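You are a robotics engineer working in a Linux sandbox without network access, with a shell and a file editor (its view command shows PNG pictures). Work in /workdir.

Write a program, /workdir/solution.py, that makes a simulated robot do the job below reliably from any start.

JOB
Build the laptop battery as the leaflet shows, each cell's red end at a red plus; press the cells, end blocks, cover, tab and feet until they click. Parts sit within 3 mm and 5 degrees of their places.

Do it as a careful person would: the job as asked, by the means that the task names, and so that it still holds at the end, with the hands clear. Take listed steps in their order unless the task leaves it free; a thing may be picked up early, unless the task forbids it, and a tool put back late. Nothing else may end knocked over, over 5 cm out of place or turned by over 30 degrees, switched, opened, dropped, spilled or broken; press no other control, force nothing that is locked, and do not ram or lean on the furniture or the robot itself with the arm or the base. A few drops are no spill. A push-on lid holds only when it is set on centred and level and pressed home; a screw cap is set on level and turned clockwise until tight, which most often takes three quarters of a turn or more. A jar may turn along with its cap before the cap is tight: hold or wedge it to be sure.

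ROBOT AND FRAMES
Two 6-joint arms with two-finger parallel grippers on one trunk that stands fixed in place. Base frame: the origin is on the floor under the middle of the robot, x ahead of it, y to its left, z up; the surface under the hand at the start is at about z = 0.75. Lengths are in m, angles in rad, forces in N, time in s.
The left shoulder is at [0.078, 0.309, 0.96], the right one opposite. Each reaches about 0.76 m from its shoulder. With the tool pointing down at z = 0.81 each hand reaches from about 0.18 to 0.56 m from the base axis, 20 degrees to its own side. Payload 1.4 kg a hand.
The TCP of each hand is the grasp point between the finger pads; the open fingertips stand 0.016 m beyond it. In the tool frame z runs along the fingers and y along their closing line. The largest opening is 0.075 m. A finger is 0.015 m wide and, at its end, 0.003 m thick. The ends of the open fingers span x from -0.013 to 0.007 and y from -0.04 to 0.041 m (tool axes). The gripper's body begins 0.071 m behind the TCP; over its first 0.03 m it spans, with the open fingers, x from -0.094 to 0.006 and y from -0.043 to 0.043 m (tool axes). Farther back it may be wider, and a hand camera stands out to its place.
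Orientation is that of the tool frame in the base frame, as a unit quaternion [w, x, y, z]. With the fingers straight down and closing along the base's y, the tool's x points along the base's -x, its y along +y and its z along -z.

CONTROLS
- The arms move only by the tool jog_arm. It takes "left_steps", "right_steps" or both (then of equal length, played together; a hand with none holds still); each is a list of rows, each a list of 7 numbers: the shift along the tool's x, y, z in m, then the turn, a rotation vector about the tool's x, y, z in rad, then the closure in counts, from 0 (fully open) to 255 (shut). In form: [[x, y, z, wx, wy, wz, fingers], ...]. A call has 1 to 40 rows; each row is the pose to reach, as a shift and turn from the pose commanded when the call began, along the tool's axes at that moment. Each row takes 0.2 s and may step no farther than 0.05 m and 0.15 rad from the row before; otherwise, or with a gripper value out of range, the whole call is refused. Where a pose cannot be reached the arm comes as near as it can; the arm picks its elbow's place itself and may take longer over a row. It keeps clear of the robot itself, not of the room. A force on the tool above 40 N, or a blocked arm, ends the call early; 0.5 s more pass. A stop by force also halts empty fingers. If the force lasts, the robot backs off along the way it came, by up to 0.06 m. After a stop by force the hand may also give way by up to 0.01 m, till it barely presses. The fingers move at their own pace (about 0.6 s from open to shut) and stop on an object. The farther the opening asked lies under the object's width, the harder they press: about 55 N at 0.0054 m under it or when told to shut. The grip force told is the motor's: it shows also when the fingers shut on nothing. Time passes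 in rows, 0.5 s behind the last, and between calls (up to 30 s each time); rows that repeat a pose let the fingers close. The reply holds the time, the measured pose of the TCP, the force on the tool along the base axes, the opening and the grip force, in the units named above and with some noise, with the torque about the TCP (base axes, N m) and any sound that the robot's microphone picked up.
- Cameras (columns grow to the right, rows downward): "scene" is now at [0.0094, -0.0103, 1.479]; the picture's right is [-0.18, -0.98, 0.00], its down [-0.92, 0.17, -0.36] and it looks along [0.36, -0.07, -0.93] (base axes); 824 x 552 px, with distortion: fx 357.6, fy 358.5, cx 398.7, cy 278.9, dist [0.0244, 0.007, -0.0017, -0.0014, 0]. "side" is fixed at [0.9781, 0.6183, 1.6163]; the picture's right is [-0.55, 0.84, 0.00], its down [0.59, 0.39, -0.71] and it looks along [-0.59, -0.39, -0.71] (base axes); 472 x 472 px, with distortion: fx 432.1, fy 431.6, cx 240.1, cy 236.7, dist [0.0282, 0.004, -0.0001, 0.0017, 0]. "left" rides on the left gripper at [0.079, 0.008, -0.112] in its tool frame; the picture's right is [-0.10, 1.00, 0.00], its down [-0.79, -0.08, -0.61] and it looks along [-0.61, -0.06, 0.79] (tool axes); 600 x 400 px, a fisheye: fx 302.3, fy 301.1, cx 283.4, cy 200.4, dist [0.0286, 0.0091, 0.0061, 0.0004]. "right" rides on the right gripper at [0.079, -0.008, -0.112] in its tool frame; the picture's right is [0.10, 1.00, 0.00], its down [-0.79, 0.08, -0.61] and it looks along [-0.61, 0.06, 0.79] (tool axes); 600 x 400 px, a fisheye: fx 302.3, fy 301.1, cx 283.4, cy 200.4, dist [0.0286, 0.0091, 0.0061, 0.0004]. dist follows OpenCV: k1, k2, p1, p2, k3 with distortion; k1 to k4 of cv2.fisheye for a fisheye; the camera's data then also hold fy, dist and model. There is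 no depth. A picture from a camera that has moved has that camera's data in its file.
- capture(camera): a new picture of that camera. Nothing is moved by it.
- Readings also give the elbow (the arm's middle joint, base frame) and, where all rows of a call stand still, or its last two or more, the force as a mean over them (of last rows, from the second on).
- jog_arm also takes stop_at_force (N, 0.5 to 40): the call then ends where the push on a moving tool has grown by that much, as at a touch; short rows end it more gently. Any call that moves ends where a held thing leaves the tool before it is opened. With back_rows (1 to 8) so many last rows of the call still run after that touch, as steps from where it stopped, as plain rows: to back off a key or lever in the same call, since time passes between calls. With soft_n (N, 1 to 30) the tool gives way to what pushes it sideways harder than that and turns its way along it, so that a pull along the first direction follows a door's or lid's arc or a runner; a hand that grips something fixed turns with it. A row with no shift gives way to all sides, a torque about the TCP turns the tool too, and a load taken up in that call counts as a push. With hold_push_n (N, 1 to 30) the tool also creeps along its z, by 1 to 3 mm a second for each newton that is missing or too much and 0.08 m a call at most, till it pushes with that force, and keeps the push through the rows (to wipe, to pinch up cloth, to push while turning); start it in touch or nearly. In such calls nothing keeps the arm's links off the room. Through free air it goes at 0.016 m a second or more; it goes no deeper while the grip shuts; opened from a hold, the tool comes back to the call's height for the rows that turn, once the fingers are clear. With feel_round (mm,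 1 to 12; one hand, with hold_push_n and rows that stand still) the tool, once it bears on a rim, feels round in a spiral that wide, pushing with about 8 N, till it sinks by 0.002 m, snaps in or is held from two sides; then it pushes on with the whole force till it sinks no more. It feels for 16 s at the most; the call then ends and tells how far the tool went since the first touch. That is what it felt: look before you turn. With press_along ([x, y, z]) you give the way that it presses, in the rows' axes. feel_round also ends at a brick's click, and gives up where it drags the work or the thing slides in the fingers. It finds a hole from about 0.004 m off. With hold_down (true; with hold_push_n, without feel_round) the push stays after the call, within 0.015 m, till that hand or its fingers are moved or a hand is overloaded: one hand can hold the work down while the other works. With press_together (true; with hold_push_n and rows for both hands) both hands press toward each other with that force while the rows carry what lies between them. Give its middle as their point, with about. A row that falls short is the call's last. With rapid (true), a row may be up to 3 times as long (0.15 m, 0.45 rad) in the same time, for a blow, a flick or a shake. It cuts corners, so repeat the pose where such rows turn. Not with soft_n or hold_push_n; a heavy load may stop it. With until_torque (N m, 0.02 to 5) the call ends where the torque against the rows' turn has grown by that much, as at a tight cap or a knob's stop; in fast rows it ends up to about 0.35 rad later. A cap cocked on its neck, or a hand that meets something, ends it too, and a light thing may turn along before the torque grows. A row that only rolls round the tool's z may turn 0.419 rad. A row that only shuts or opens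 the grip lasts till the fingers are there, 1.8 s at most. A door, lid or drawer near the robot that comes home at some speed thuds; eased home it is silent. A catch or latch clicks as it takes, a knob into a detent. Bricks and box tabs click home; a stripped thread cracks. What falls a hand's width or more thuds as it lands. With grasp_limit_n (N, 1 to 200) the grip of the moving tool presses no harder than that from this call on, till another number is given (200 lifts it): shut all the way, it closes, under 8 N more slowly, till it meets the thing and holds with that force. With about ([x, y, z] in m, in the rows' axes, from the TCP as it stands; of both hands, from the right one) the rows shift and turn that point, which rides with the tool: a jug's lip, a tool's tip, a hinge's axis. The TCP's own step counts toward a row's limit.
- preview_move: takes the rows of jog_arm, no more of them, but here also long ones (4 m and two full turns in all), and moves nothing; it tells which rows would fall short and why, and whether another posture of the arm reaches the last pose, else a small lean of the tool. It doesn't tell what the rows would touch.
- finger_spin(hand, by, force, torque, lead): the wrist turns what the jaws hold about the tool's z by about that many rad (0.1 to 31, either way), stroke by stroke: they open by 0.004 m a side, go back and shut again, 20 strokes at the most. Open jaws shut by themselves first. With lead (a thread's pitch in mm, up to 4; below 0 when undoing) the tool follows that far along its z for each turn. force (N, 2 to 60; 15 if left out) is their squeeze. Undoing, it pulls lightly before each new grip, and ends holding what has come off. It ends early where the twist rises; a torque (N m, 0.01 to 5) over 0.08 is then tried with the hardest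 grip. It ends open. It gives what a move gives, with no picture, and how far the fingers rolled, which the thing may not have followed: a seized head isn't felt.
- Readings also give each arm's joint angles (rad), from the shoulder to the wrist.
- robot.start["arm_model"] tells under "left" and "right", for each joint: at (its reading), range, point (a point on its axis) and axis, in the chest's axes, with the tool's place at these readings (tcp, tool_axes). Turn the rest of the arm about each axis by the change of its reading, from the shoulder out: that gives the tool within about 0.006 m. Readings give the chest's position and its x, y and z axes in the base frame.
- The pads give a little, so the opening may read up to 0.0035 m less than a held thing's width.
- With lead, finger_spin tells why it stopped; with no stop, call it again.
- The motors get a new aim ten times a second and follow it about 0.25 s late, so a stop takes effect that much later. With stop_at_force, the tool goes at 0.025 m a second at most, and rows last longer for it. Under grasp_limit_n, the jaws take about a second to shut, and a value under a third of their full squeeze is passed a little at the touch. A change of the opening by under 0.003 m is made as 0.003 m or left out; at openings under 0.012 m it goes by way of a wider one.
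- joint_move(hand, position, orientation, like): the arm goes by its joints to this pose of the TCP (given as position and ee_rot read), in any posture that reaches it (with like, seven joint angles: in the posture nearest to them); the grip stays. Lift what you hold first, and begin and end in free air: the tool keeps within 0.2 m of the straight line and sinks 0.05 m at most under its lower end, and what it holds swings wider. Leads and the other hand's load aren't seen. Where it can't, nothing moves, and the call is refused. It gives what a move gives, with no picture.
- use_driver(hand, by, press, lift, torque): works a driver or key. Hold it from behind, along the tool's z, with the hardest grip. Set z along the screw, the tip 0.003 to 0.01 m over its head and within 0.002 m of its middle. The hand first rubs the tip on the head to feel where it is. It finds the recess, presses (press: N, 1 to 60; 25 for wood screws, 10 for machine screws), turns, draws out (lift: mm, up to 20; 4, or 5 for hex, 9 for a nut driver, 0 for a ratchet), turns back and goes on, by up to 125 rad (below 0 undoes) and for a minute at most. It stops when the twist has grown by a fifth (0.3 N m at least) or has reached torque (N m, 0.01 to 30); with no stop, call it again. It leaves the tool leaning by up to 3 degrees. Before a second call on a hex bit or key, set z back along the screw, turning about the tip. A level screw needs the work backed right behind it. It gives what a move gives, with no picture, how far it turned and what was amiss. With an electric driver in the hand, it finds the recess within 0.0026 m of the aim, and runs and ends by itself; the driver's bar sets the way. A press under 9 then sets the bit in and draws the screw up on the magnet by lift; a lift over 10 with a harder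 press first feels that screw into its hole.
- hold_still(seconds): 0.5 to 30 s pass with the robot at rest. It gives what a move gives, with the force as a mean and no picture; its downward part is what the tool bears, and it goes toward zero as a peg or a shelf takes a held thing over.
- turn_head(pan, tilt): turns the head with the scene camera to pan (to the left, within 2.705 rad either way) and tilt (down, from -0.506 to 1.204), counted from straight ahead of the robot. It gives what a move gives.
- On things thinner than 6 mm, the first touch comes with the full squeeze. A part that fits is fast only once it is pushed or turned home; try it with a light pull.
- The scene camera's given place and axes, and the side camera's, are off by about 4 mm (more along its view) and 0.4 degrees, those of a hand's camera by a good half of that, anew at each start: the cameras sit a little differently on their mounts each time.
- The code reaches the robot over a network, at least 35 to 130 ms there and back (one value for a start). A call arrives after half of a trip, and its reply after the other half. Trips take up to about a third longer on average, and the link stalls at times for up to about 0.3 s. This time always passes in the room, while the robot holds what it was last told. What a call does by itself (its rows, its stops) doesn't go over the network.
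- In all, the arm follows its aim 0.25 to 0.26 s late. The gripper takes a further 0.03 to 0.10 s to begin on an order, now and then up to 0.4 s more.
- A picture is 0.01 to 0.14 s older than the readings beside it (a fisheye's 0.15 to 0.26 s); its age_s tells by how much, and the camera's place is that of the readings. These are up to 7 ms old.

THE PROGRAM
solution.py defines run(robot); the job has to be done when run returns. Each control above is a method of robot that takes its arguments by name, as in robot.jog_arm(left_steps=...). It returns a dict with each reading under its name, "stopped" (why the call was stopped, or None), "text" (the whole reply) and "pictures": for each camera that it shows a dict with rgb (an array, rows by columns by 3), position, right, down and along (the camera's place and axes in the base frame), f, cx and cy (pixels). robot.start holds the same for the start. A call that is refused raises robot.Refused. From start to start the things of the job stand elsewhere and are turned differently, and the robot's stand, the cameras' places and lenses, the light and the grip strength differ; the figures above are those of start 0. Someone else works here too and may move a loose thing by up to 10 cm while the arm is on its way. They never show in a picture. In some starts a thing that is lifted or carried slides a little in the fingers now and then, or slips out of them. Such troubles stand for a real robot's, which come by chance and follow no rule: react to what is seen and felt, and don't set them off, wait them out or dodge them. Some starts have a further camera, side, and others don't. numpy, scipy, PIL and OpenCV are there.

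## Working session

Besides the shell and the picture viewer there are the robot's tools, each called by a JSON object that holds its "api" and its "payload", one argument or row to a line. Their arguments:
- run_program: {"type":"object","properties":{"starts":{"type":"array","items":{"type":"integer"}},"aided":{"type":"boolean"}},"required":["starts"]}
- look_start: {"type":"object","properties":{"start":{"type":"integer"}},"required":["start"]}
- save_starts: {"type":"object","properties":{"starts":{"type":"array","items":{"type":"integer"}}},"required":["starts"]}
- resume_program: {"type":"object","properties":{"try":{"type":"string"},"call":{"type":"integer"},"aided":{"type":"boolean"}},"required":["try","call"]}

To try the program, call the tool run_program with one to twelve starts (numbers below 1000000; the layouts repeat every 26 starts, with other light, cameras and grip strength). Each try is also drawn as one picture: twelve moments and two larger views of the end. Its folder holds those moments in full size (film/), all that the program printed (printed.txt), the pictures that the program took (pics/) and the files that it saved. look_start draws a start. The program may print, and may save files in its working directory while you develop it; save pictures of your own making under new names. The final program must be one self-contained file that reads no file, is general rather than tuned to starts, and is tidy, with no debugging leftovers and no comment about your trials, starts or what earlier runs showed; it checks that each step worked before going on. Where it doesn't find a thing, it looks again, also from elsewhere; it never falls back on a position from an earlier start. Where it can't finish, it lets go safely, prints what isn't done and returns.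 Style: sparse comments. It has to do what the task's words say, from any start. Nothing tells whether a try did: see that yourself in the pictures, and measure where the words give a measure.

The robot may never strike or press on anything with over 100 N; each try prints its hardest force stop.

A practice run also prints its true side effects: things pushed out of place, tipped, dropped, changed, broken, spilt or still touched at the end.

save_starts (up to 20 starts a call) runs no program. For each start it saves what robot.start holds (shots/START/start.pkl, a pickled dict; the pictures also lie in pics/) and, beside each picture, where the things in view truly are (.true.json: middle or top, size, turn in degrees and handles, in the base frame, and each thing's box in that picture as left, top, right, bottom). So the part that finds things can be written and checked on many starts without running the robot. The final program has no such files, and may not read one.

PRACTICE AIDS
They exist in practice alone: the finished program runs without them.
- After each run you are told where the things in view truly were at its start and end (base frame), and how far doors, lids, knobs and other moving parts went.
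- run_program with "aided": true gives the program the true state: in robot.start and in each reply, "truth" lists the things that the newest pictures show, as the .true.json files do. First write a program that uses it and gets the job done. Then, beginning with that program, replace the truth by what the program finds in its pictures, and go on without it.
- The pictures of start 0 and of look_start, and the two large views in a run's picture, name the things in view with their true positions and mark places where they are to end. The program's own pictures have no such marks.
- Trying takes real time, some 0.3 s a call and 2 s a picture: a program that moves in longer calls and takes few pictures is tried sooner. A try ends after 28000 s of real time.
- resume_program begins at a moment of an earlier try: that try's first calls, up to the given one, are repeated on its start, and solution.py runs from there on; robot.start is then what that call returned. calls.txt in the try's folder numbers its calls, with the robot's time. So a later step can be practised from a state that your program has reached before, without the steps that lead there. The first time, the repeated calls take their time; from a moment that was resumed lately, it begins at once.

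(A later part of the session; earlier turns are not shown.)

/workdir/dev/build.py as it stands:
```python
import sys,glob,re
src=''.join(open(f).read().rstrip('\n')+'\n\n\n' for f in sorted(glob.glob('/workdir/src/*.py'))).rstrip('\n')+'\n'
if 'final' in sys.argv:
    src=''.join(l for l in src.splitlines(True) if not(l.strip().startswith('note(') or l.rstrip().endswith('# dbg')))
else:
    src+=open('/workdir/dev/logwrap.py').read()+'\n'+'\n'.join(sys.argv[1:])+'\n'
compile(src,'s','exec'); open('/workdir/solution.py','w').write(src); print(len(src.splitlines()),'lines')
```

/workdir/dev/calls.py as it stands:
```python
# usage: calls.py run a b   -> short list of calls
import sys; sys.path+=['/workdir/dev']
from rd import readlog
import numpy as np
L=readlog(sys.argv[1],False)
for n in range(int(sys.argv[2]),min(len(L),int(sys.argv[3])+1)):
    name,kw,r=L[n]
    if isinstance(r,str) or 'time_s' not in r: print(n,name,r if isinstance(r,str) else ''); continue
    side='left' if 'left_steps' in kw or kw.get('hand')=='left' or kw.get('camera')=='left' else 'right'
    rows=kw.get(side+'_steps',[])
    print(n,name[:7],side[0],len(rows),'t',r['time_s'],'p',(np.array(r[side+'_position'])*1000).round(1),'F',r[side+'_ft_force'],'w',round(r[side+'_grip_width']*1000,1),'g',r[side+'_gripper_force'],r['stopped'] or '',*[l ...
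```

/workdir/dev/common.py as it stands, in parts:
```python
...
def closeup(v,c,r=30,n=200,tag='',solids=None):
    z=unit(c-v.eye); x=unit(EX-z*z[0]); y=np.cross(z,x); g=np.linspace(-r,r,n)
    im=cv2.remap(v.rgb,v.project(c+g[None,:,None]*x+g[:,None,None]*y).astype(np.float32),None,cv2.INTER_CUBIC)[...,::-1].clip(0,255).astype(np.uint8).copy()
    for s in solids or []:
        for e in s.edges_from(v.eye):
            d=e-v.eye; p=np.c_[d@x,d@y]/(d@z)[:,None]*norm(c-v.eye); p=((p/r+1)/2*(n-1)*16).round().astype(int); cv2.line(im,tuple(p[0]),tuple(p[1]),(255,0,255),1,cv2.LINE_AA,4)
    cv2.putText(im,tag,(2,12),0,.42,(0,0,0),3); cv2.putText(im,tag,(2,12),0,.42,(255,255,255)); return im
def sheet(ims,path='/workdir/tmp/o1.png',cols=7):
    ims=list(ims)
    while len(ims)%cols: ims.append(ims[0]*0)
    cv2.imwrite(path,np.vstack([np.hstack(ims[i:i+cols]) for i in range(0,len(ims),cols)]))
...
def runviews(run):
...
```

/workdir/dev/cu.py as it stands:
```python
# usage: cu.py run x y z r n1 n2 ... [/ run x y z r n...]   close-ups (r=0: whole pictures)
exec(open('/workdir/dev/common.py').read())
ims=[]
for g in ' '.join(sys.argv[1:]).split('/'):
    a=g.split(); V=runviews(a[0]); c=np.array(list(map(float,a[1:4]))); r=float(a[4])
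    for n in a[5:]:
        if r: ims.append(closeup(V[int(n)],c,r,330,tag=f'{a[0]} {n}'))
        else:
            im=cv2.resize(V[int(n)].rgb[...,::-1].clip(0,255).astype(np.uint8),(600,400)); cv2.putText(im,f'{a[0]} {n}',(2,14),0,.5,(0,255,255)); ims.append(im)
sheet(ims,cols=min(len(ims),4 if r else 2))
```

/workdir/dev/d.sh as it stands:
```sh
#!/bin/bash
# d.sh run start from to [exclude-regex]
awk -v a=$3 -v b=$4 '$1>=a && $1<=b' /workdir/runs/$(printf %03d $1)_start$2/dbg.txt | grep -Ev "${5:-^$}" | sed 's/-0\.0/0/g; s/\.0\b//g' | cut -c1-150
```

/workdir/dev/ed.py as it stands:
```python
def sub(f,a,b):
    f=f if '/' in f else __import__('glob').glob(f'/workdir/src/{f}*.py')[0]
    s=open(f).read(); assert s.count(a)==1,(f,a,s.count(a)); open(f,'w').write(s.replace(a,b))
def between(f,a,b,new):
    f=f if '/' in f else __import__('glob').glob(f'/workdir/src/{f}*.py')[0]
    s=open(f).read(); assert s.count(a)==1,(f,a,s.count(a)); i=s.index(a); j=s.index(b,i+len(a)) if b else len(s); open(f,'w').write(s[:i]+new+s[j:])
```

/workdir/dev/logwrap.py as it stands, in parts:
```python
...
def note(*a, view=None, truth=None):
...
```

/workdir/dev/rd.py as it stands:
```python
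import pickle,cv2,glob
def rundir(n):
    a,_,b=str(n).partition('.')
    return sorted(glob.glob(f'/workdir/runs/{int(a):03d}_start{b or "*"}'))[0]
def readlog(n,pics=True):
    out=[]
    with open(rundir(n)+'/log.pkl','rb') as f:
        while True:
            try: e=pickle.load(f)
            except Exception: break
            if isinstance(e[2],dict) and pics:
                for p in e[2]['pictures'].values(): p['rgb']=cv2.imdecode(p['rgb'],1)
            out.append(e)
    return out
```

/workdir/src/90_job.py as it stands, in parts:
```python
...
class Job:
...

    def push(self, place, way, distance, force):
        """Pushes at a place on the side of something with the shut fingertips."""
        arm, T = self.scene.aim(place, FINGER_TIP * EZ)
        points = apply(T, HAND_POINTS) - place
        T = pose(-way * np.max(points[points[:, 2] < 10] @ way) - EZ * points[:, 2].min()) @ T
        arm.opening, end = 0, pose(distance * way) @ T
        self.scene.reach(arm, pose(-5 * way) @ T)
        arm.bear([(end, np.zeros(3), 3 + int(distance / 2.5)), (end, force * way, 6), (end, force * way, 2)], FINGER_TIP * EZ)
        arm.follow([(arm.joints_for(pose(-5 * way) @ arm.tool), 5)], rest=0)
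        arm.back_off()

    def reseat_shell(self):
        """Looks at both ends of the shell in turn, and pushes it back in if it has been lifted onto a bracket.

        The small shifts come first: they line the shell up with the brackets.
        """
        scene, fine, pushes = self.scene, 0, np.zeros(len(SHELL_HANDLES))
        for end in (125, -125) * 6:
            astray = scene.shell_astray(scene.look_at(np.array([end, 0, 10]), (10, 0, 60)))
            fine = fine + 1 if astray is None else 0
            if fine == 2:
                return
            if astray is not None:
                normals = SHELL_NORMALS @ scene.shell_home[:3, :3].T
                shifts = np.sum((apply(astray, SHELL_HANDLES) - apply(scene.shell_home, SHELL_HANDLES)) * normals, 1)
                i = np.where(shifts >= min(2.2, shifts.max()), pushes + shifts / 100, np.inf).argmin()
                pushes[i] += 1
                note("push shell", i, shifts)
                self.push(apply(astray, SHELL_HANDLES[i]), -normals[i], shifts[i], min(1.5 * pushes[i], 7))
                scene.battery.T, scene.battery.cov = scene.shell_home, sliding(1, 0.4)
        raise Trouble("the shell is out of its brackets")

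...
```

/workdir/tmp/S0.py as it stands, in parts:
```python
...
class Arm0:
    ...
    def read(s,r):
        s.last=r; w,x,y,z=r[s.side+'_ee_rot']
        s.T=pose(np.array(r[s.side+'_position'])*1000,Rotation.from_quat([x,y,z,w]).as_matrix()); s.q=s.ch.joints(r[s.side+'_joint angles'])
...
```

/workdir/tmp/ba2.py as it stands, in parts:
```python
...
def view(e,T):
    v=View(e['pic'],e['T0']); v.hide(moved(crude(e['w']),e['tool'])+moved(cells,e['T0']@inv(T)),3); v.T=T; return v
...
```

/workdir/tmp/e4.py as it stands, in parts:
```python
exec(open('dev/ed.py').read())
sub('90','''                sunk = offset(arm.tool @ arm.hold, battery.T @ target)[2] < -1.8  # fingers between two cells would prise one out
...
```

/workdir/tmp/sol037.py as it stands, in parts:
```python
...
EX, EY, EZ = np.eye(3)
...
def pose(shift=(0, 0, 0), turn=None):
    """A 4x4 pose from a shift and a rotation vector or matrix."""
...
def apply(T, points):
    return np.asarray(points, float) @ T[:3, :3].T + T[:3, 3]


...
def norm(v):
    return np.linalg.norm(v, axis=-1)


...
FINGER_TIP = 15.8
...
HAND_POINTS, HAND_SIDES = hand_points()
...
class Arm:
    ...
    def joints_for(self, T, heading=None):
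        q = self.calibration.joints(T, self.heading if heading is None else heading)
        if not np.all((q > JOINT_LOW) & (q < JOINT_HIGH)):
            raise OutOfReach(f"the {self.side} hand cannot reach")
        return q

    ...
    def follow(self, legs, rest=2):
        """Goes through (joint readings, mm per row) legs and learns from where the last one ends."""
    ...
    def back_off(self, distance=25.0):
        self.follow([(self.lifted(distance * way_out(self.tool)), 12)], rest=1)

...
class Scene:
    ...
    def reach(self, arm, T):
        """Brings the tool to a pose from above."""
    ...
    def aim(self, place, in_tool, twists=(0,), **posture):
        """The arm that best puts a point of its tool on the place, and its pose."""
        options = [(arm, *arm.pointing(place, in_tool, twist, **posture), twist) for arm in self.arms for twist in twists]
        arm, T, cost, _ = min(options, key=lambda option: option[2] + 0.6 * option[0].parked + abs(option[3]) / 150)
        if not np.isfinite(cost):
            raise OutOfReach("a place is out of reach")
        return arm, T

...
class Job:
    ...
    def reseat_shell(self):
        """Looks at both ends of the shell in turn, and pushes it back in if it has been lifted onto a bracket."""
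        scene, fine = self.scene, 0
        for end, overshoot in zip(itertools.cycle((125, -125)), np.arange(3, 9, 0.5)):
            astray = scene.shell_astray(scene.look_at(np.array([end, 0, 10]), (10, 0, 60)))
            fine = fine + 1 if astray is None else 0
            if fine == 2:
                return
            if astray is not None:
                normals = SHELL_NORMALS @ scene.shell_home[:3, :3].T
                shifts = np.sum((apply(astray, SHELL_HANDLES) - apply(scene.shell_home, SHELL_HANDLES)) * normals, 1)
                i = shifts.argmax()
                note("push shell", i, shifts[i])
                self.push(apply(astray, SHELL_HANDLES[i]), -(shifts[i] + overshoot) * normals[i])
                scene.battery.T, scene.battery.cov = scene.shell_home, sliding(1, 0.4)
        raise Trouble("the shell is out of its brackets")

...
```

```bash
cd /workdir && cat > tmp/e1.py <<'EOF'
exec(open('dev/ed.py').read())
between('90','    def push(self','    def reseat_shell(self','''    def push(self, place, way, distance):
        """Pushes at a place on the side of something with the shut fingertips."""
        arm, T = self.scene.aim(place, FINGER_TIP * EZ)
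        points = apply(T, HAND_POINTS) - place
        T = pose(-way * np.max(points[points[:, 2] < 10] @ way) - EZ * points[:, 2].min()) @ T
        arm.opening = 0
        self.scene.reach(arm, pose(-5 * way) @ T)
        arm.follow([(arm.joints_for(pose(distance * way) @ T), 2.5)], rest=1)
        arm.follow([(arm.joints_for(pose(-5 * way) @ arm.tool), 5)], rest=0)
        arm.back_off()

''')
sub('90','''        The small shifts come first: they line the shell up with the brackets.
''','''        Small shifts come first, as they line it up with the brackets. The soft arm reaches farther with each push.
''')
sub('90','min(2.2, shifts.max())','min(1.8, shifts.max())')
sub('90','shifts[i], min(1.5 * pushes[i], 7))','shifts[i] + min(pushes[i], 4) * norm(normals[i] * (6, 3, 0)))')
sub('90','note("push shell", i, shifts)','note("push shell", i, shifts[i])')
EOF
python3 tmp/e1.py; python3 dev/build.py "_REPLAY=('37.97',218,1)" "_UNTIL='cell 2'"
```

```text
2118 lines
```

{"api": "resume_program", "payload": {
  "try": "037_start97",
  "call": 218,
  "aided": true
}}

```text
start 97: the program ran to its end; ended at 1938 s after 734 calls; force stops 0; side effects: none; picture: runs/042_start97/film.png
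truly, at the start (base frame, m): red protection board middle [0.429, -0.423, 0.768], turned -89.0 degrees; yellow thermal cutout middle [0.511, -0.279, 0.769], turned -169.0 degrees; green round cell middle [0.53, 0.163, 0.771], turned 61.0 degrees; green round cell middle [0.52, 0.082, 0.769], turned 84.0 degrees; green round cell middle [0.588, 0.171, 0.769], turned 84.0 degrees; green round cell middle [0.578, 0.076, 0.769], turned -96.0 degrees; green round cell middle [0.638, 0.181, 0.771], turned -133.0 degrees; green round cell middle [0.636, 0.07, 0.769], turned -96.0 degrees; blue contact block middle [0.587, -0.445, 0.757], turned -110.0 degrees; white charge gauge middle [0.484, -0.442, 0.757], turned -119.0 degrees; black battery cover middle [0.502, -0.1, 0.768], turned -96.0 degrees; orange release tab middle [0.42, -0.188, 0.755], turned -128.0 degrees; grey battery foot middle [0.531, -0.386, 0.765], turned 109.0 degrees; grey battery foot middle [0.661, -0.207, 0.763], turned 126.0 degrees; battery leaflet middle [0.657, 0.47, 0.883], turned -76.0 degrees; battery mat board middle [0.56, -0.105, 0.758], turned -96.0 degrees
truly, at the end (base frame, m): red protection board middle [0.43, -0.425, 0.767], turned -89.0 degrees; yellow thermal cutout middle [0.512, -0.278, 0.769], turned -169.0 degrees; green round cell middle [0.53, 0.163, 0.771], turned 65.0 degrees; green round cell middle [0.521, 0.083, 0.769], turned 84.0 degrees; green round cell middle [0.589, 0.172, 0.769], turned 84.0 degrees; green round cell middle [0.623, -0.057, 0.773], turned -96.0 degrees; green round cell middle [0.638, 0.183, 0.771], turned -133.0 degrees; green round cell middle [0.616, -0.125, 0.782], turned -97.0 degrees; blue contact block middle [0.586, -0.238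, 0.778], turned -95.0 degrees; white charge gauge middle [0.611, -0.009, 0.773], turned -96.0 degrees; black battery cover middle [0.503, -0.099, 0.768], turned -96.0 degrees; orange release tab middle [0.42, -0.188, 0.755], turned -128.0 degrees; grey battery foot middle [0.531, -0.385, 0.765], turned 109.0 degrees; grey battery foot middle [0.665, -0.207, 0.762], turned 134.0 degrees
truly, parts that move: f one key slides from 0 (shut) to 2 (open) mm: -0 at the start, -0 to -0 on the way, -0 at the end; f two key slides from 0 (shut) to 2 (open) mm: -0 at the start, -0 to -0 on the way, -0 at the end; esc key slides from 0 (shut) to 2 (open) mm: -0 at the start, -0 to -0 on the way, -0 at the end
Trouble: something is in the way of the right hand
Trouble: the cell 2 is not seated
==== live from here
Trouble: the shell is out of its brackets
Trouble: the shell is out of its brackets
Trouble: the shell is out of its brackets
Trouble: the shell is out of its brackets
Trouble: the shell is out of its brackets
Trouble: the shell is out of its brackets
Trouble: the shell is out of its brackets
Trouble: the shell is out of its brackets
Not done: cell 2, cell 3, cell 4, cell 5, cell 6, board, cutout, cover, left foot, right foot, tab
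calls 952 sim s 1938 MB 245 real s 1378 cpu s 129
```

```bash
cd /workdir && dev/d.sh 42 97 218 600 'look|hold|RELOC' | cut -c1-70 | head -40; grep -n "TROUBLE\|=====" runs/037_start75/dbg.txt | cut -d: -f2 | tr '\n' ';'
```

```text
218 shell 0.78/347 0.77/1469 [12.4 3.4 0.1 0.1 -0.8 -0.5] 
220 shell 0.48/262 0.73/1224 [13.9 1.6 0.8 0 -0.7 -0.5] 
220 push shell 2 2.45 
228 shell 0.75/425 0.82/661 [13 3.4 0 0 -0.7 -0.3] 
228 push shell 0 2.79 
236 shell 0.48/240 0.73/1228 [14.1 1.6 0.7 -0.1 -0.7 -0.5] 
236 push shell 4 14.06 
243 shell 0.76/423 0.80/626 [13.1 3.6 0 0.1 -0.6 -0.3] 
243 push shell 0 3.09 
250 shell 0.50/264 0.74/1222 [13.9 1.6 0.4 -0.1 -0.6 -0.5] 
250 push shell 2 2.48 
258 shell 0.74/416 0.81/655 [13.3 2.9 0.3 0 -0.6 -0.3] 
258 push shell 4 13.27 
266 shell 0.48/266 0.74/1198 [14.1 1.4 0.7 -0.1 -0.7 -0.5] 
266 push shell 2 2.28 
274 shell 0.76/400 0.80/673 [13.3 2.8 0.3 0 -0.7 -0.4] 
274 push shell 0 2.14 
281 shell 0.53/210 0.73/1216 [9.9 1.7 1 0.8 -1.2 -0.8] 
281 push shell 4 9.74 
288 shell 0.77/433 0.82/634 [13.2 3.1 0.2 0.1 -0.6 -0.3] 
288 push shell 0 2.68 
295 shell 0.49/252 0.73/1202 [14 1.6 0.3 -0.1 -0.7 -0.5] 
295 push shell 2 2.45 
302 shell 0.74/425 0.82/674 [13.4 2.4 0.5 -0.1 -0.7 -0.3] 
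302 push shell 4 13.37 
307 TROUBLE the shell is out of its brackets 
310 shell 0.77/372 0.78/1520 [13.1 2.3 0.6 0 -0.9 -0.4] 
312 shell 0.51/261 0.74/1228 [14 1 0.9 -0.1 -0.7 -0.3] 
312 push shell 4 13.96 
319 shell 0.74/395 0.82/647 [13.1 2.8 0.2 0.1 -0.7 -0.2] 
319 push shell 0 2.36 
327 shell 0.47/267 0.73/1220 [13.7 1.1 0.5 -0.1 -0.6 -0.3] 
327 push shell 4 13.62 
334 shell 0.78/416 0.83/648 [13.2 2.7 0.2 0.1 -0.7 -0.2] 
334 push shell 2 3.09 
342 shell 0.48/257 0.72/1209 [14 1.2 0.5 -0.1 -0.7 -0.4] 
342 push shell 4 13.97 
349 shell 0.74/419 0.82/640 [13.4 2.6 0.3 0.1 -0.7 -0.2] 
349 push shell 0 2.36 
357 shell 0.47/273 0.73/1231 [13.9 1.2 0.5 -0.1 -0.6 -0.3] 
20 ===== gauge ;80 TROUBLE the gauge does not go in ;121 ===== contact block ;149 ===== cell 1 ;175 ===== cell 2 ;198 ===== cell 3 ;224 ===== cell 4 ;248 ===== cell 5 ;271 ===== cell 6 ;295 ===== board ;323 ===== cutout ;347 ===== cover ;374 ===== left foot ;405 TROUBLE the foot is not under the fingers ;446 ===== right foot ;454 TROUBLE there is no way to grasp the foot ;464 TROUBLE there is no way to grasp the foot ;476 TROUBLE there is no way to grasp the foot ;486 TROUBLE there is no way to grasp the foot ;496 TROUBLE there is no way to grasp the foot ;508 TROUBLE there is no way to grasp the foot ;518 TROUBLE there is no way to grasp the foot ;539 TROUBLE something is in the way of the left hand ;615 TROUBLE no foot is to be seen ;631 TROUBLE there is no way to grasp the foot ;
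```

```bash
cd /workdir && for a in "222 224" "230 232" "238 240" "245 247" "252 254" "276 278" "290 292" "304 306"; do python3 dev/calls.py 42.97 $a | cut -c1-80; done; echo; for a in "261 263" "269 271" "277 279" "493 495" "501 503"; do python3 dev/calls.py 41.97 $a | cut -c1-80; done
```

```text
222 jog_arm r 9 t 437.5 p [651.  -30.3 793. ] F [2.0, 1.0, 3.5] w 0.0 g 13.3 
223 jog_arm r 12 t 440.5 p [641.4 -29.  794.9] F [12.1, 5.6, -3.7] w 0.0 g 13.2 
224 jog_arm r 3 t 441.7 p [646.4 -31.1 795.9] F [-13.3, -4.3, 1.3] w 0.0 g 13.7 
230 jog_arm r 8 t 452.6 p [ 632.2 -229.9  791.1] F [0.6, 0.1, 2.7] w 0.0 g 11.1 
231 jog_arm r 16 t 456.4 p [ 623.2 -227.4  793.9] F [13.1, -0.2, -1.5] w 0.0 g 1
232 jog_arm r 4 t 457.8 p [ 629.1 -230.7  794.3] F [-12.6, -2.1, 1.3] w 0.0 g 10
238 jog_arm r 9 t 466.5 p [ 582.5 -267.9  792.4] F [-0.7, -0.8, 2.9] w 0.0 g 21.
239 jog_arm r 12 t 469.5 p [ 586.1 -254.   798. ] F [-11.5, -2.2, 1.8] w 0.0 g 2
240 jog_arm r 2 t 470.5 p [ 587.4 -259.3  800. ] F [10.9, 1.7, -0.7] w 0.0 g 22.
245 jog_arm r 9 t 482.2 p [ 634.2 -231.6  794.3] F [-0.5, 0.3, 3.1] w 0.0 g 9.7 
246 jog_arm r 20 t 486.8 p [ 622.  -229.2  794.9] F [13.2, 0.3, -1.6] w 0.0 g 9.
247 jog_arm r 4 t 488.3 p [ 627.9 -232.1  796.5] F [-12.7, -1.3, 1.3] w 0.0 g 10
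252 jog_arm r 9 t 498.0 p [651.8 -28.6 796. ] F [0.0, -1.0, 3.0] w 0.0 g 19.8 
253 jog_arm r 18 t 502.2 p [640.2 -29.  795.7] F [13.8, 5.0, -2.4] w 0.0 g 19.9 
254 jog_arm r 3 t 503.4 p [644.8 -31.4 794.9] F [-12.5, -5.4, 1.8] w 0.0 g 19.7 
276 jog_arm r 9 t 547.1 p [ 632.3 -231.   793.7] F [-2.2, 0.3, 2.2] w 0.0 g 0.0 
277 jog_arm r 23 t 552.3 p [ 621.5 -227.   796.1] F [12.1, 1.4, -2.6] w 0.0 g 0.
278 jog_arm r 3 t 553.7 p [ 626.6 -229.3  797.3] F [-13.4, -0.6, 1.0] w 0.0 g 0.
290 jog_arm r 9 t 577.8 p [ 633.8 -232.1  794.7] F [0.4, -0.1, 3.4] w 0.0 g 13.8
291 jog_arm r 25 t 583.4 p [ 620.4 -229.8  797.7] F [12.3, 0.8, -1.5] w 0.0 g 13
292 jog_arm r 3 t 584.5 p [ 625.4 -233.   797.7] F [-13.1, -1.2, 0.7] w 0.0 g 13
304 jog_arm r 9 t 610.7 p [ 580.5 -271.1  788.9] F [-3.7, 0.6, 2.6] w 0.0 g 0.0 
305 jog_arm r 20 t 615.3 p [ 583.8 -255.9  791.2] F [-11.1, -6.9, 0.7] w 0.0 g 0
306 jog_arm r 2 t 616.2 p [ 584.5 -262.5  792.8] F [12.3, 1.2, -2.4] w 0.0 g 0.3

261 jog_arm r 10 t 514.6 p [ 583.5 -270.4  791.8] F [0.1, 0.1, 2.4] w 0.0 g 12.4
262 jog_arm r 16 t 518.4 p [ 585.3 -256.8  791.7] F [-2.1, -6.2, 2.7] w 0.0 g 11
263 jog_arm r 3 t 519.6 p [ 585.8 -263.6  793.4] F [8.5, 1.2, -2.1] w 0.0 g 12.6
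269 jog_arm r 9 t 529.9 p [651.7 -31.7 792.8] F [0.6, 0.9, 2.4] w 0.0 g 10.8 
270 jog_arm r 12 t 532.9 p [644.6 -25.7 785.9] F [7.4, 0.5, 3.1] w 0.0 g 10.5 
271 jog_arm r 5 t 534.5 p [652.  -28.8 787.7] F [-12.2, -5.1, 2.9] w 0.0 g 10.4 
277 jog_arm r 9 t 545.4 p [ 633.1 -230.4  793.5] F [-0.2, 0.7, 2.5] w 0.0 g 0.1 
278 jog_arm r 12 t 548.3 p [ 613.8 -223.8  781.5] F [11.2, -0.2, 4.4] w 0.0 g 0.
279 jog_arm r 4 t 549.7 p [ 618.3 -226.3  782.8] F [-13.5, -1.1, 1.3] w 0.0 g 0.
493 jog_arm r 9 t 975.3 p [653.9 -33.6 795.3] F [-0.4, 0.3, 2.5] w 0.0 g 20.8 
494 jog_arm r 11 t 978.1 p [641.5 -25.9 785.3] F [7.6, 0.3, 3.9] w 0.0 g 21.0 
495 jog_arm r 5 t 979.7 p [649.  -29.3 787.7] F [-12.7, -5.5, 1.7] w 0.0 g 21.3 
501 jog_arm r 8 t 990.2 p [ 582.5 -271.6  792.3] F [-0.6, 1.1, 2.9] w 0.0 g 11.1
502 jog_arm r 16 t 994.0 p [ 590.1 -236.8  797.2] F [-4.8, -1.0, 2.2] w 0.0 g 11
503 jog_arm r 2 t 995.0 p [ 590.8 -241.3  799.3] F [12.5, 1.3, -0.7] w 0.0 g 11.
```

```bash
cd /workdir && cat > tmp/e1.py <<'EOF'
exec(open('dev/ed.py').read())
sub('90','shifts[i] + min(pushes[i], 4) * norm(normals[i] * (6, 3, 0)))','shifts[i] + 3 + 6 * min(pushes[i], 4))')
EOF
python3 tmp/e1.py; python3 dev/build.py "_REPLAY=('37.97',218,1)" "_UNTIL='cell 2'"; dev/d.sh 37 75 446 464 'look|hold|shell'; dev/d.sh 37 75 519 545 'look|hold|shell'; dev/d.sh 37 75 0 20 | grep foot; python3 dev/cu.py 37.75 0 0 0 0 452 454
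```

```text
2118 lines
446 ===== right foot 
448 measure foot -1.14 False [141.6 -123.3 8 -54.9 -90 0] TRUE [97 82 -2] y31 t90
450 measure foot -0.47 False [96 73 4.3 -120.3 -57 90] TRUE [97 82 -2] y31 t90
450 found foot [-20.9 94.4 -4.5 0 0 -88.8] TRUE [-81.7 1.3 30] y179 t0
452 measure foot 0.60 True [-39.5 94.9 -4.5 0 0 85.9] TRUE [-81.7 1.3 30] y179 t0
452 refine foot 0.46/59 True [-39.8 93.2 -4.7 -0.7 -0.2 87.6] TRUE [-81.7 1.3 30] y179 t0
454 measure foot 0.52 True [-43.9 95 -4.5 0 0 168.2] TRUE [-81.7 1.3 30] y179 t0
454 refine foot 0.29/62 True [-43.6 96.7 -4.3 0.6 0.2 168.7] TRUE [-81.7 1.3 30] y179 t0
454 TROUBLE there is no way to grasp the foot 
459 head view 0.76 
459 found tab [235 -149 3 -41.1 -24.6 154.5] TRUE [233.1 -152.7 2] y130 t33
464 measure foot 0.42 True [-43.7 95 -4.5 0 0 168.6] TRUE [-81.7 1.3 30] y179 t0
464 refine foot 0.27/60 True [-43.1 97.4 -4.2 0.9 0.3 168.7] TRUE [-81.7 1.3 30] y179 t0
464 TROUBLE there is no way to grasp the foot 
523 head view 0.76 
523 found tab [234.9 -149 3 -40.9 -24.5 154.4] TRUE [233.1 -152.7 2] y130 t33
528 measure foot 0.38 True [-40.6 94.1 -4.5 0 0 -25.5] TRUE [-81.7 1.3 30] y179 t0
528 refine foot 0.25/55 False [-40.1 95.9 -4.3 -0.5 -0.2 -25.7] TRUE [-81.7 1.3 30] y179 t0
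528 plan left 42.35 False take [-39.4 81.6 9.8 147.8 31.6 -133.8] leave [5.4 -64.3 21.3 180 36 -60] 
531 refine foot 0.21/53 True [-41.4 93.6 -4.6 0.1 0 -25.6] TRUE [-81.7 1.3 30] y179 t0
532 landed [4.2 -0.6 2 0.3 -0.1 -0.7] 
534 landed [4.7 -0.9 2 0.1 0.2 -0.7] 
536 landed [4.8 -2.4 1.8 -0.2 0.2 -0.8] 
538 landed [5.9 -2.7 1.6 -0.5 0.1 -0.8] 
539 TROUBLE something is in the way of the left hand 
4 found foot [379.4 -7.6 -4.5 0 0 -17.3] 
4 found foot [94.8 82.3 -2 114.6 -90 0] 
```

{"api": "resume_program", "payload": {
  "try": "037_start97",
  "call": 218,
  "aided": true
}}

```text
start 97: the program ran to its end; ended at 630 s after 93 calls; force stops 0; side effects: none; picture: runs/043_start97/film.png
truly, at the start (base frame, m): red protection board middle [0.429, -0.423, 0.768], turned -89.0 degrees; yellow thermal cutout middle [0.511, -0.279, 0.769], turned -169.0 degrees; green round cell middle [0.53, 0.163, 0.771], turned 61.0 degrees; green round cell middle [0.52, 0.082, 0.769], turned 84.0 degrees; green round cell middle [0.588, 0.171, 0.769], turned 84.0 degrees; green round cell middle [0.578, 0.076, 0.769], turned -96.0 degrees; green round cell middle [0.638, 0.181, 0.771], turned -133.0 degrees; green round cell middle [0.636, 0.07, 0.769], turned -96.0 degrees; blue contact block middle [0.587, -0.445, 0.757], turned -110.0 degrees; white charge gauge middle [0.484, -0.442, 0.757], turned -119.0 degrees; black battery cover middle [0.502, -0.1, 0.768], turned -96.0 degrees; orange release tab middle [0.42, -0.188, 0.755], turned -128.0 degrees; grey battery foot middle [0.531, -0.386, 0.765], turned 109.0 degrees; grey battery foot middle [0.661, -0.207, 0.763], turned 126.0 degrees; battery leaflet middle [0.657, 0.47, 0.883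], turned -76.0 degrees; battery mat board middle [0.56, -0.105, 0.758], turned -96.0 degrees
truly, at the end (base frame, m): red protection board middle [0.43, -0.424, 0.768], turned -89.0 degrees; yellow thermal cutout middle [0.512, -0.279, 0.769], turned -169.0 degrees; green round cell middle [0.531, 0.162, 0.771], turned 63.0 degrees; green round cell middle [0.521, 0.081, 0.769], turned 84.0 degrees; green round cell middle [0.589, 0.171, 0.769], turned 84.0 degrees; green round cell middle [0.624, -0.043, 0.772], turned -96.0 degrees; green round cell middle [0.638, 0.181, 0.771], turned -133.0 degrees; green round cell middle [0.618, -0.111, 0.772], turned -96.0 degrees; blue contact block middle [0.589, -0.224, 0.773], turned -95.0 degrees; white charge gauge middle [0.612, 0.005, 0.773], turned -96.0 degrees; black battery cover middle [0.503, -0.1, 0.768], turned -96.0 degrees; orange release tab middle [0.42, -0.188, 0.755], turned -128.0 degrees; grey battery foot middle [0.531, -0.386, 0.765], turned 109.0 degrees; grey battery foot middle [0.663, -0.208, 0.762], turned 131.0 degrees
truly, parts that move: f one key slides from 0 (shut) to 2 (open) mm: -0 at the start, -0 to -0 on the way, -0 at the end; f two key slides from 0 (shut) to 2 (open) mm: -0 at the start, -0 to -0 on the way, -0 at the end; esc key slides from 0 (shut) to 2 (open) mm: -0 at the start, -0 to -0 on the way, -0 at the end
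Trouble: something is in the way of the right hand
Trouble: the cell 2 is not seated
==== live from here
Trouble: the shell is out of its brackets
The battery is built.
calls 311 sim s 630 MB 246 real s 280 cpu s 63
```

```bash
cd /workdir && dev/d.sh 43 97 218 600 'look|hold|RELOC' | cut -c1-70 | head -30
```

```text
218 shell 0.78/347 0.77/1469 [12.4 3.4 0.1 0.1 -0.8 -0.5] 
220 shell 0.48/262 0.73/1224 [13.9 1.6 0.8 0 -0.7 -0.5] 
220 push shell 2 2.45 
228 shell 0.74/410 0.82/671 [13 3.3 0.1 0 -0.7 -0.3] 
228 push shell 0 2.80 
236 shell 0.53/221 0.72/1207 [9.8 1.7 1 1 -1.3 -0.8] 
236 push shell 4 9.63 
243 shell 0.77/427 0.80/658 [13.3 2.9 0.3 0 -0.7 -0.4] 
243 push shell 0 2.13 
250 shell 0.48/260 0.73/1222 [14.2 1.3 0.9 0 -0.7 -0.5] 
250 push shell 2 2.15 
257 shell 0.75/423 0.81/662 [13.5 1.9 0.5 0 -0.8 -0.1] 
257 push shell 4 13.40 
265 shell 0.48/211 0.74/1217 [14.2 0.9 0.4 -0.1 -0.7 -0.1] 
265 push shell 4 14.17 
272 shell 0.77/419 0.82/618 [13.6 2 0.5 0 -0.7 -0.1] 
272 push shell 0 1.89 
279 shell 0.49/270 0.74/1240 [14.7 0.5 0.9 -0.2 -0.8 -0.2] 
279 push shell 4 14.60 
286 shell 0.76/414 0.83/643 [13.5 2.2 0.3 0 -0.7 0] 
286 push shell 2 2.15 
293 shell 0.49/271 0.74/1242 [14.2 0 0.6 -0.1 -0.6 0.3] 
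293 push shell 4 14.11 
300 shell 0.77/407 0.77/729 [-1.1 -0.4 -0.5 -0.3 -0.2 -0.3] 
300 TROUBLE the shell is out of its brackets 
302 shell 0.82/375 0.78/1506 [-0.5 -0.4 -0.2 -0.4 -0.1 -0.1] 
304 shell 0.84/270 0.77/1486 [-0.7 -0.2 -0.5 -0.4 0 0] 
304 in seat 0.37 0.37 [-0.4 1.8 3.9 0 -1 0.1] [-1.2 18.4 15.9 0 -1 0] 
306 touch [1.5 -0.4 -2.2 -0.2 0 0] [-0.8 5.6 38.8 -180 30 -90] 
307 press 14 [2.2 0.1 -5.6 -0.4 -0.3 -0.1] ['heard: snap'] 
```

```bash
cd /workdir && dev/d.sh 37 75 374 445 'look|hold|shell|landed|read|touch|tips'; python3 dev/cu.py 37.75 0 0 0 0 450 452 459 631
```

```text
374 ===== left foot 
379 measure foot 0.89 True [379.8 -7.2 -4.5 0 0 169.6] TRUE [381 -11.1 -5] y168 t0
379 refine foot 0.53/119 True [380.6 -7.1 -4.6 1 0 168.5] TRUE [381 -11.1 -5] y168 t0
379 plan right 3.49 False take [380.2 -9.1 10.3 -180 15 -101.5] leave [133.8 -117 20.3 -180 16 -120] 
382 refine foot 0.46/105 True [380.2 -7.7 -4.7 1.3 0 168.2] TRUE [381 -11.1 -5] y168 t0
386 width 15.10 16.00 16.00 
393 set down [0.4 0.6 0.7 -0.2 0 0.1] 
399 measure foot 1.07 True [136.6 -113 5.5 0 0 150.4] TRUE [136.1 -114.1 5] y150 t0
399 refine foot 0.56/120 True [136.4 -113.2 5.4 0.6 0.8 150.3] TRUE [136.1 -114.1 5] y150 t0
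399 plan left 0.78 True take [134.6 -116 20.3 -179.1 23.4 -119.3] leave [-82.7 -3.3 45.8 -180 24 -90.1] 
405 refine foot 0.02/107 False [135.7 -113.1 5.4 0.6 0.8 149.9] TRUE [224.5 -101.8 5] y142 t0
405 TROUBLE the foot is not under the fingers 
411 head view 0.77 
411 found foot [225 -99.6 5.5 0 0 145.2] TRUE [224.5 -101.8 5] y142 t0
411 found tab [234.9 -148.9 3.1 -41.8 -25.2 154.5] TRUE [233.1 -152.7 2] y130 t34
414 found foot [95.1 82.1 -2 110.8 -90 0] TRUE [97 82 -2] y31 t90
419 measure foot 1.09 True [225.2 -99.9 5.5 0 0 142.1] TRUE [224.5 -101.8 5] y142 t0
419 refine foot 0.55/119 True [225 -99.8 5.4 0.5 0.9 142.3] TRUE [224.5 -101.8 5] y142 t0
419 plan left 1.30 True take [221.2 -104.4 19.4 -178.8 39.5 -126.9] leave [-82.6 -5.5 44.9 -180 40 -90.2] 
425 refine foot 0.39/104 True [225.1 -100 5.3 0.4 0.8 142.4] TRUE [224.5 -101.8 5] y142 t0
429 width 15.00 16.00 16.00 
437 eased in [1 1] [0.3 0.3 -0.9 -0.1 -0.5 0] [] [-82.2 0.9 30.1 0.1 0.5 179.7] TRUE [-80.7 1.2 31] y179 t1
442 refine foot 0.87/73 True [-82.4 1 29.9 1.6 -6.1 179.3] TRUE [-80.7 1.2 31] y179 t0
442 in seat [0 0.4 0.3 -1.5 6.2 -0.5] 
445 press 14 [-0.1 0.8 -1.1 0.2 0 0.3] ['heard: snap'] 
```

View /workdir/tmp/o1.png

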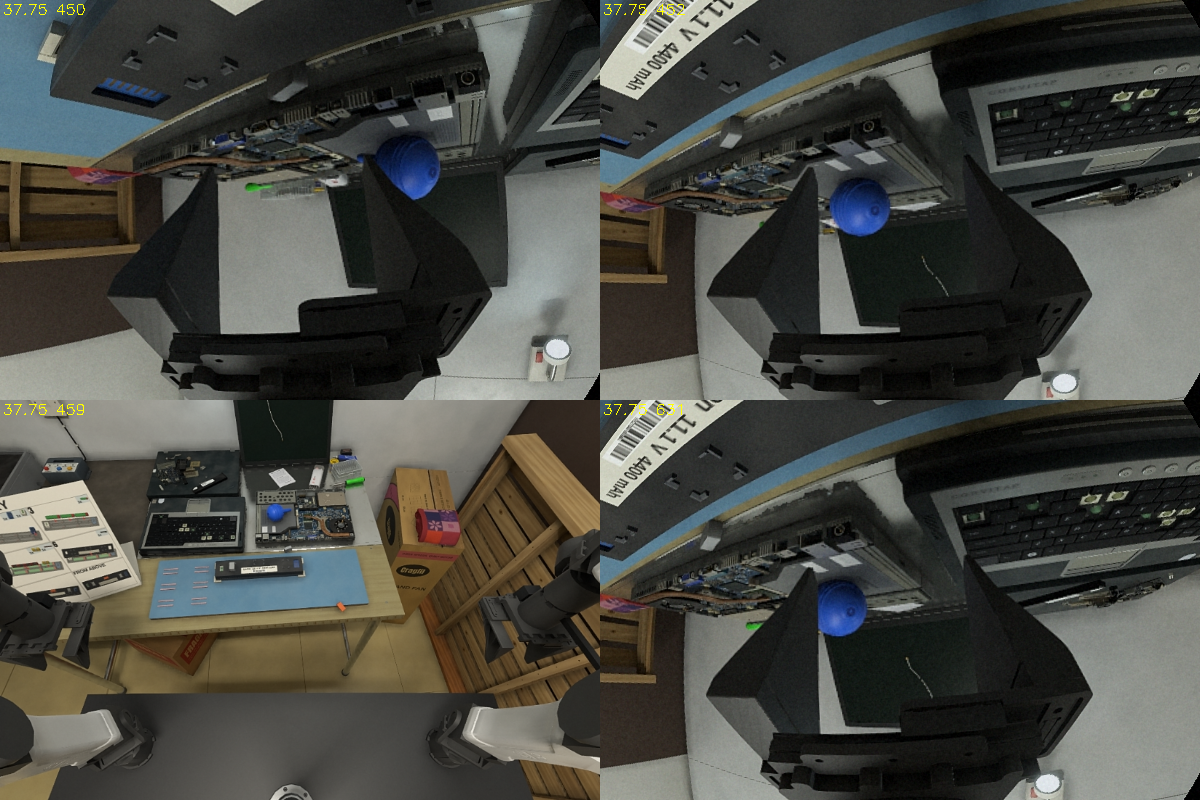

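```bash
cd /workdir && cat > tmp/c3.py <<'EOF'
import re,glob,numpy as np,collections
miss=[];ph=collections.defaultdict(list);n=collections.Counter(); feet=[]
for f in sorted(glob.glob('runs/0[23]*_start*/dbg.txt')):
    run=int(f[5:8])
    if run not in (28,29,34,35,37): continue
    L=open(f).read().splitlines(); tag=f[6:8]+'.'+f.split('start')[1].split('/')[0]
    for i,l in enumerate(L):
        if ' measure ' in l:
            w=l.split(); kind=w[2]; sc=float(w[3]); n[kind]+=1
            v=[list(map(float,s.split())) for s in re.findall(r'\[([-\d\. ]+)\]',l)]
            d=np.linalg.norm(np.array(v[0][:3])-v[1][:3]) if len(v)>1 else 999
            if w[4]=='False' and d<20: miss.append((tag,w[0],kind,sc,round(d),[round(x) for x in v[1]]))
            if w[4]=='True' and d>20: ph[tag,kind].append((w[0],sc,[round(x) for x in v[0][:2]]))
            if kind=='foot' and d<20 and v[1][1]>62: feet.append((tag,w[0],sc,round(d)))
print(n); [print(m) for m in miss]; print('phantoms'); [print(k,v[:4],len(v)) for k,v in ph.items()]; print(feet)
EOF
python3 tmp/c3.py | tr -d "'," 
```

```text
Counter({cell: 477 foot: 248 gauge: 168 board: 118 block: 111 tab: 99 cutout: 89 cover: 62})
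(28.30 577 foot 0.29 2 [62 82 -2])
(28.30 683 foot 0.34 1 [62 82 -2])
(29.25 257 board 0.15 11 [100 84 -1])
(29.50 316 board 0.26 6 [173 52 9])
(37.75 450 foot -0.47 11 [97 82 -2])
(37.75 627 foot -0.37 12 [97 82 -2])
(37.82 618 foot 2.34 5 [39 -130 5])
(37.82 646 foot 0.3 2 [62 82 -2])
phantoms
(28.13 cell) [(164 0.63 [-167 1])] 1
(28.15 gauge) [(22 1.05 [359 -55])] 1
(28.16 board) [(402 1.07 [234 -49])] 1
(28.22 gauge) [(23 0.42 [375 -149]) (33 0.72 [316 76]) (35 0.77 [317 76])] 3
(28.37 gauge) [(22 0.59 [155 -169])] 1
(28.44 gauge) [(22 0.43 [161 -174])] 1
(28.45 gauge) [(24 1.21 [343 -82])] 1
(28.45 cell) [(203 0.75 [-165 -73]) (205 0.78 [-164 -73]) (221 0.77 [-162 -72]) (237 0.78 [-162 -73])] 11
(28.5 gauge) [(22 1.17 [340 -41])] 1
(28.6 gauge) [(33 1.22 [378 -44])] 1
(28.9 gauge) [(22 1.17 [381 -43])] 1
(28.9 cell) [(636 0.9 [-2 23]) (643 0.59 [-294 32]) (645 0.62 [-293 33])] 3
(29.25 gauge) [(22 1.09 [206 61])] 1
(29.32 gauge) [(22 1.2 [333 -108]) (24 1.21 [333 -108])] 2
(29.32 foot) [(538 1.11 [105 24])] 1
(29.35 gauge) [(22 1.1 [381 -43])] 1
(29.35 board) [(304 0.43 [164 -165])] 1
(29.36 gauge) [(22 1.1 [255 2])] 1
(29.36 board) [(274 1.0 [337 -155])] 1
(29.43 gauge) [(23 0.5 [175 78]) (25 0.54 [174 79])] 2
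(29.50 foot) [(453 1.57 [74 12])] 1
(29.63 gauge) [(22 0.48 [320 -175]) (26 1.18 [262 -56])] 2
(29.63 board) [(284 0.96 [364 -56])] 1
(29.71 gauge) [(24 1.2 [343 -82]) (80 1.2 [269 -118])] 2
(34.77 gauge) [(22 0.49 [-14 -170])] 1
(34.78 gauge) [(22 1.21 [366 -45])] 1
(34.79 board) [(238 1.11 [287 3]) (240 0.77 [287 7]) (255 0.76 [287 2])] 3
(34.80 gauge) [(22 0.97 [345 -97]) (24 0.86 [345 -97])] 2
(34.81 gauge) [(22 1.18 [348 -65])] 1
(34.83 gauge) [(22 1.18 [340 -41])] 1
(34.86 gauge) [(22 1.06 [378 -8])] 1
(34.90 gauge) [(23 0.32 [380 -24]) (32 1.22 [372 -144])] 2
(34.92 gauge) [(28 0.75 [133 81]) (37 0.6 [194 88]) (39 0.57 [194 88])] 3
(34.93 gauge) [(22 0.98 [359 -55])] 1
(35.51 gauge) [(22 0.47 [-13 -170])] 1
(35.52 gauge) [(22 1.22 [366 -45])] 1
(35.54 gauge) [(22 0.98 [345 -97]) (24 0.88 [345 -97])] 2
(35.55 gauge) [(22 1.15 [348 -65])] 1
(35.58 gauge) [(22 1.2 [333 -108]) (24 1.15 [333 -109])] 2
(35.61 gauge) [(22 1.17 [381 -43])] 1
(35.66 gauge) [(22 0.8 [133 81]) (24 0.66 [133 81])] 2
(35.67 gauge) [(22 0.42 [104 -168])] 1
(35.74 gauge) [(23 0.45 [375 -149]) (32 0.49 [372 -75]) (40 0.72 [316 76]) (42 0.75 [317 76])] 4
(35.77 gauge) [(22 0.48 [-14 -171])] 1
(37.58 gauge) [(22 1.18 [333 -108]) (24 1.19 [333 -108])] 2
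(37.58 board) [(425 0.51 [-16 -15])] 1
(37.62 gauge) [(22 1.11 [255 2])] 1
(37.69 gauge) [(22 0.32 [362 -20]) (31 0.51 [360 -69]) (35 0.49 [174 77]) (37 0.55 [174 79])] 4
(37.70 gauge) [(22 1.13 [198 -58])] 1
(37.70 board) [(331 1.11 [341 -33])] 1
(37.75 gauge) [(22 1.01 [357 -53]) (39 1.15 [181 -11])] 2
(37.75 foot) [(452 0.6 [-40 95]) (454 0.52 [-44 95]) (464 0.42 [-44 95]) (476 0.46 [-44 95])] 12
(37.89 gauge) [(22 0.58 [155 -169])] 1
(37.89 board) [(317 0.93 [364 -56])] 1
(37.97 gauge) [(24 1.2 [343 -82])] 1
[(28.16 515 0.75 1) (28.16 517 0.8 1) (28.30 577 0.29 2) (28.30 683 0.34 1) (28.30 715 0.39 1) (28.30 717 0.61 1) (29.33 360 0.68 1) (29.35 399 0.52 2) (29.35 656 0.67 1) (29.35 658 0.61 2) (29.36 374 0.67 1) (29.42 412 0.69 2) (29.42 414 0.76 2) (29.50 387 0.65 2) (29.50 389 0.59 2) (29.50 423 0.48 8) (29.50 425 0.41 7) (29.50 427 0.38 1) (29.56 490 0.35 2) (29.56 492 0.52 2) (29.71 612 0.48 0) (29.71 614 0.53 1) (34.68 360 0.74 2) (34.68 362 0.81 1) (34.76 318 0.68 2) (34.76 320 0.65 2) (34.76 383 0.61 8) (34.76 385 0.56 1) (34.81 410 0.86 1) (34.81 412 0.86 0) (35.55 363 0.86 2) (35.55 365 0.69 1) (35.61 377 0.66 2) (35.61 407 0.76 1) (35.61 409 0.65 1) (35.61 423 0.76 1) (35.61 425 0.85 1) (37.59 342 0.71 1) (37.75 450 -0.47 11) (37.75 627 -0.37 12) (37.82 646 0.3 2) (37.82 648 0.56 2)]
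```

```bash
cd /workdir && grep -n "def shade" -A4 src/*.py && cat > tmp/f1.py <<'EOF'
exec(open('/workdir/dev/common.py').read())
import re
cases=[]
for f in sorted(glob.glob('runs/0[23]*_start*/dbg.txt')):
    run=int(f[5:8])
    if run not in (28,29,34,35,37): continue
    L=open(f).read().splitlines(); tag=f[6:8]+'.'+f.split('start')[1].split('/')[0]; V=None
    for l in L:
        if ' measure foot' in l and 'TRUE' in l:
            w=l.split(); v=[list(map(float,s.split())) for s in re.findall(r'\[([-\d\. ]+)\]',l)]
            d=np.linalg.norm(np.array(v[0][:3])-v[1][:3])
            if d<20 and v[1][1]>62 or tag=='37.75' and w[0] in('452','454'):
                V=V or runviews(tag); view=V[int(w[0])]; view.rgb=view.rgb.astype(np.uint8)
                cases.append((tag,int(w[0]),view,np.array(v[1] if d<20 else [97,82,-2]),l.split('TRUE')[1]))
pickle.dump([(a,b,c.__dict__,d,e) for a,b,c,d,e in cases],open('tmp/gutter.pkl','wb')); print(len(cases))
ims=[]
for a,b,v,p,e in cases:
    v.rgb=v.rgb.astype(np.float32); ims.append(closeup(v,p,35,160,f'{a} {b}'))
sheet(ims,cols=9)
EOF
time python3 tmp/f1.py
```

```text
src/30_solid.py:55:def shade(normals):
src/30_solid.py-56-    return 0.5 + 0.5 * np.maximum(normals[..., 2:], -0.2)
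src/30_solid.py-57-
src/30_solid.py-58-
src/30_solid.py-59-def cast(solids, eye, rays):
44
real	0m16.052s
user	0m13.990s
sys	0m2.056s
```

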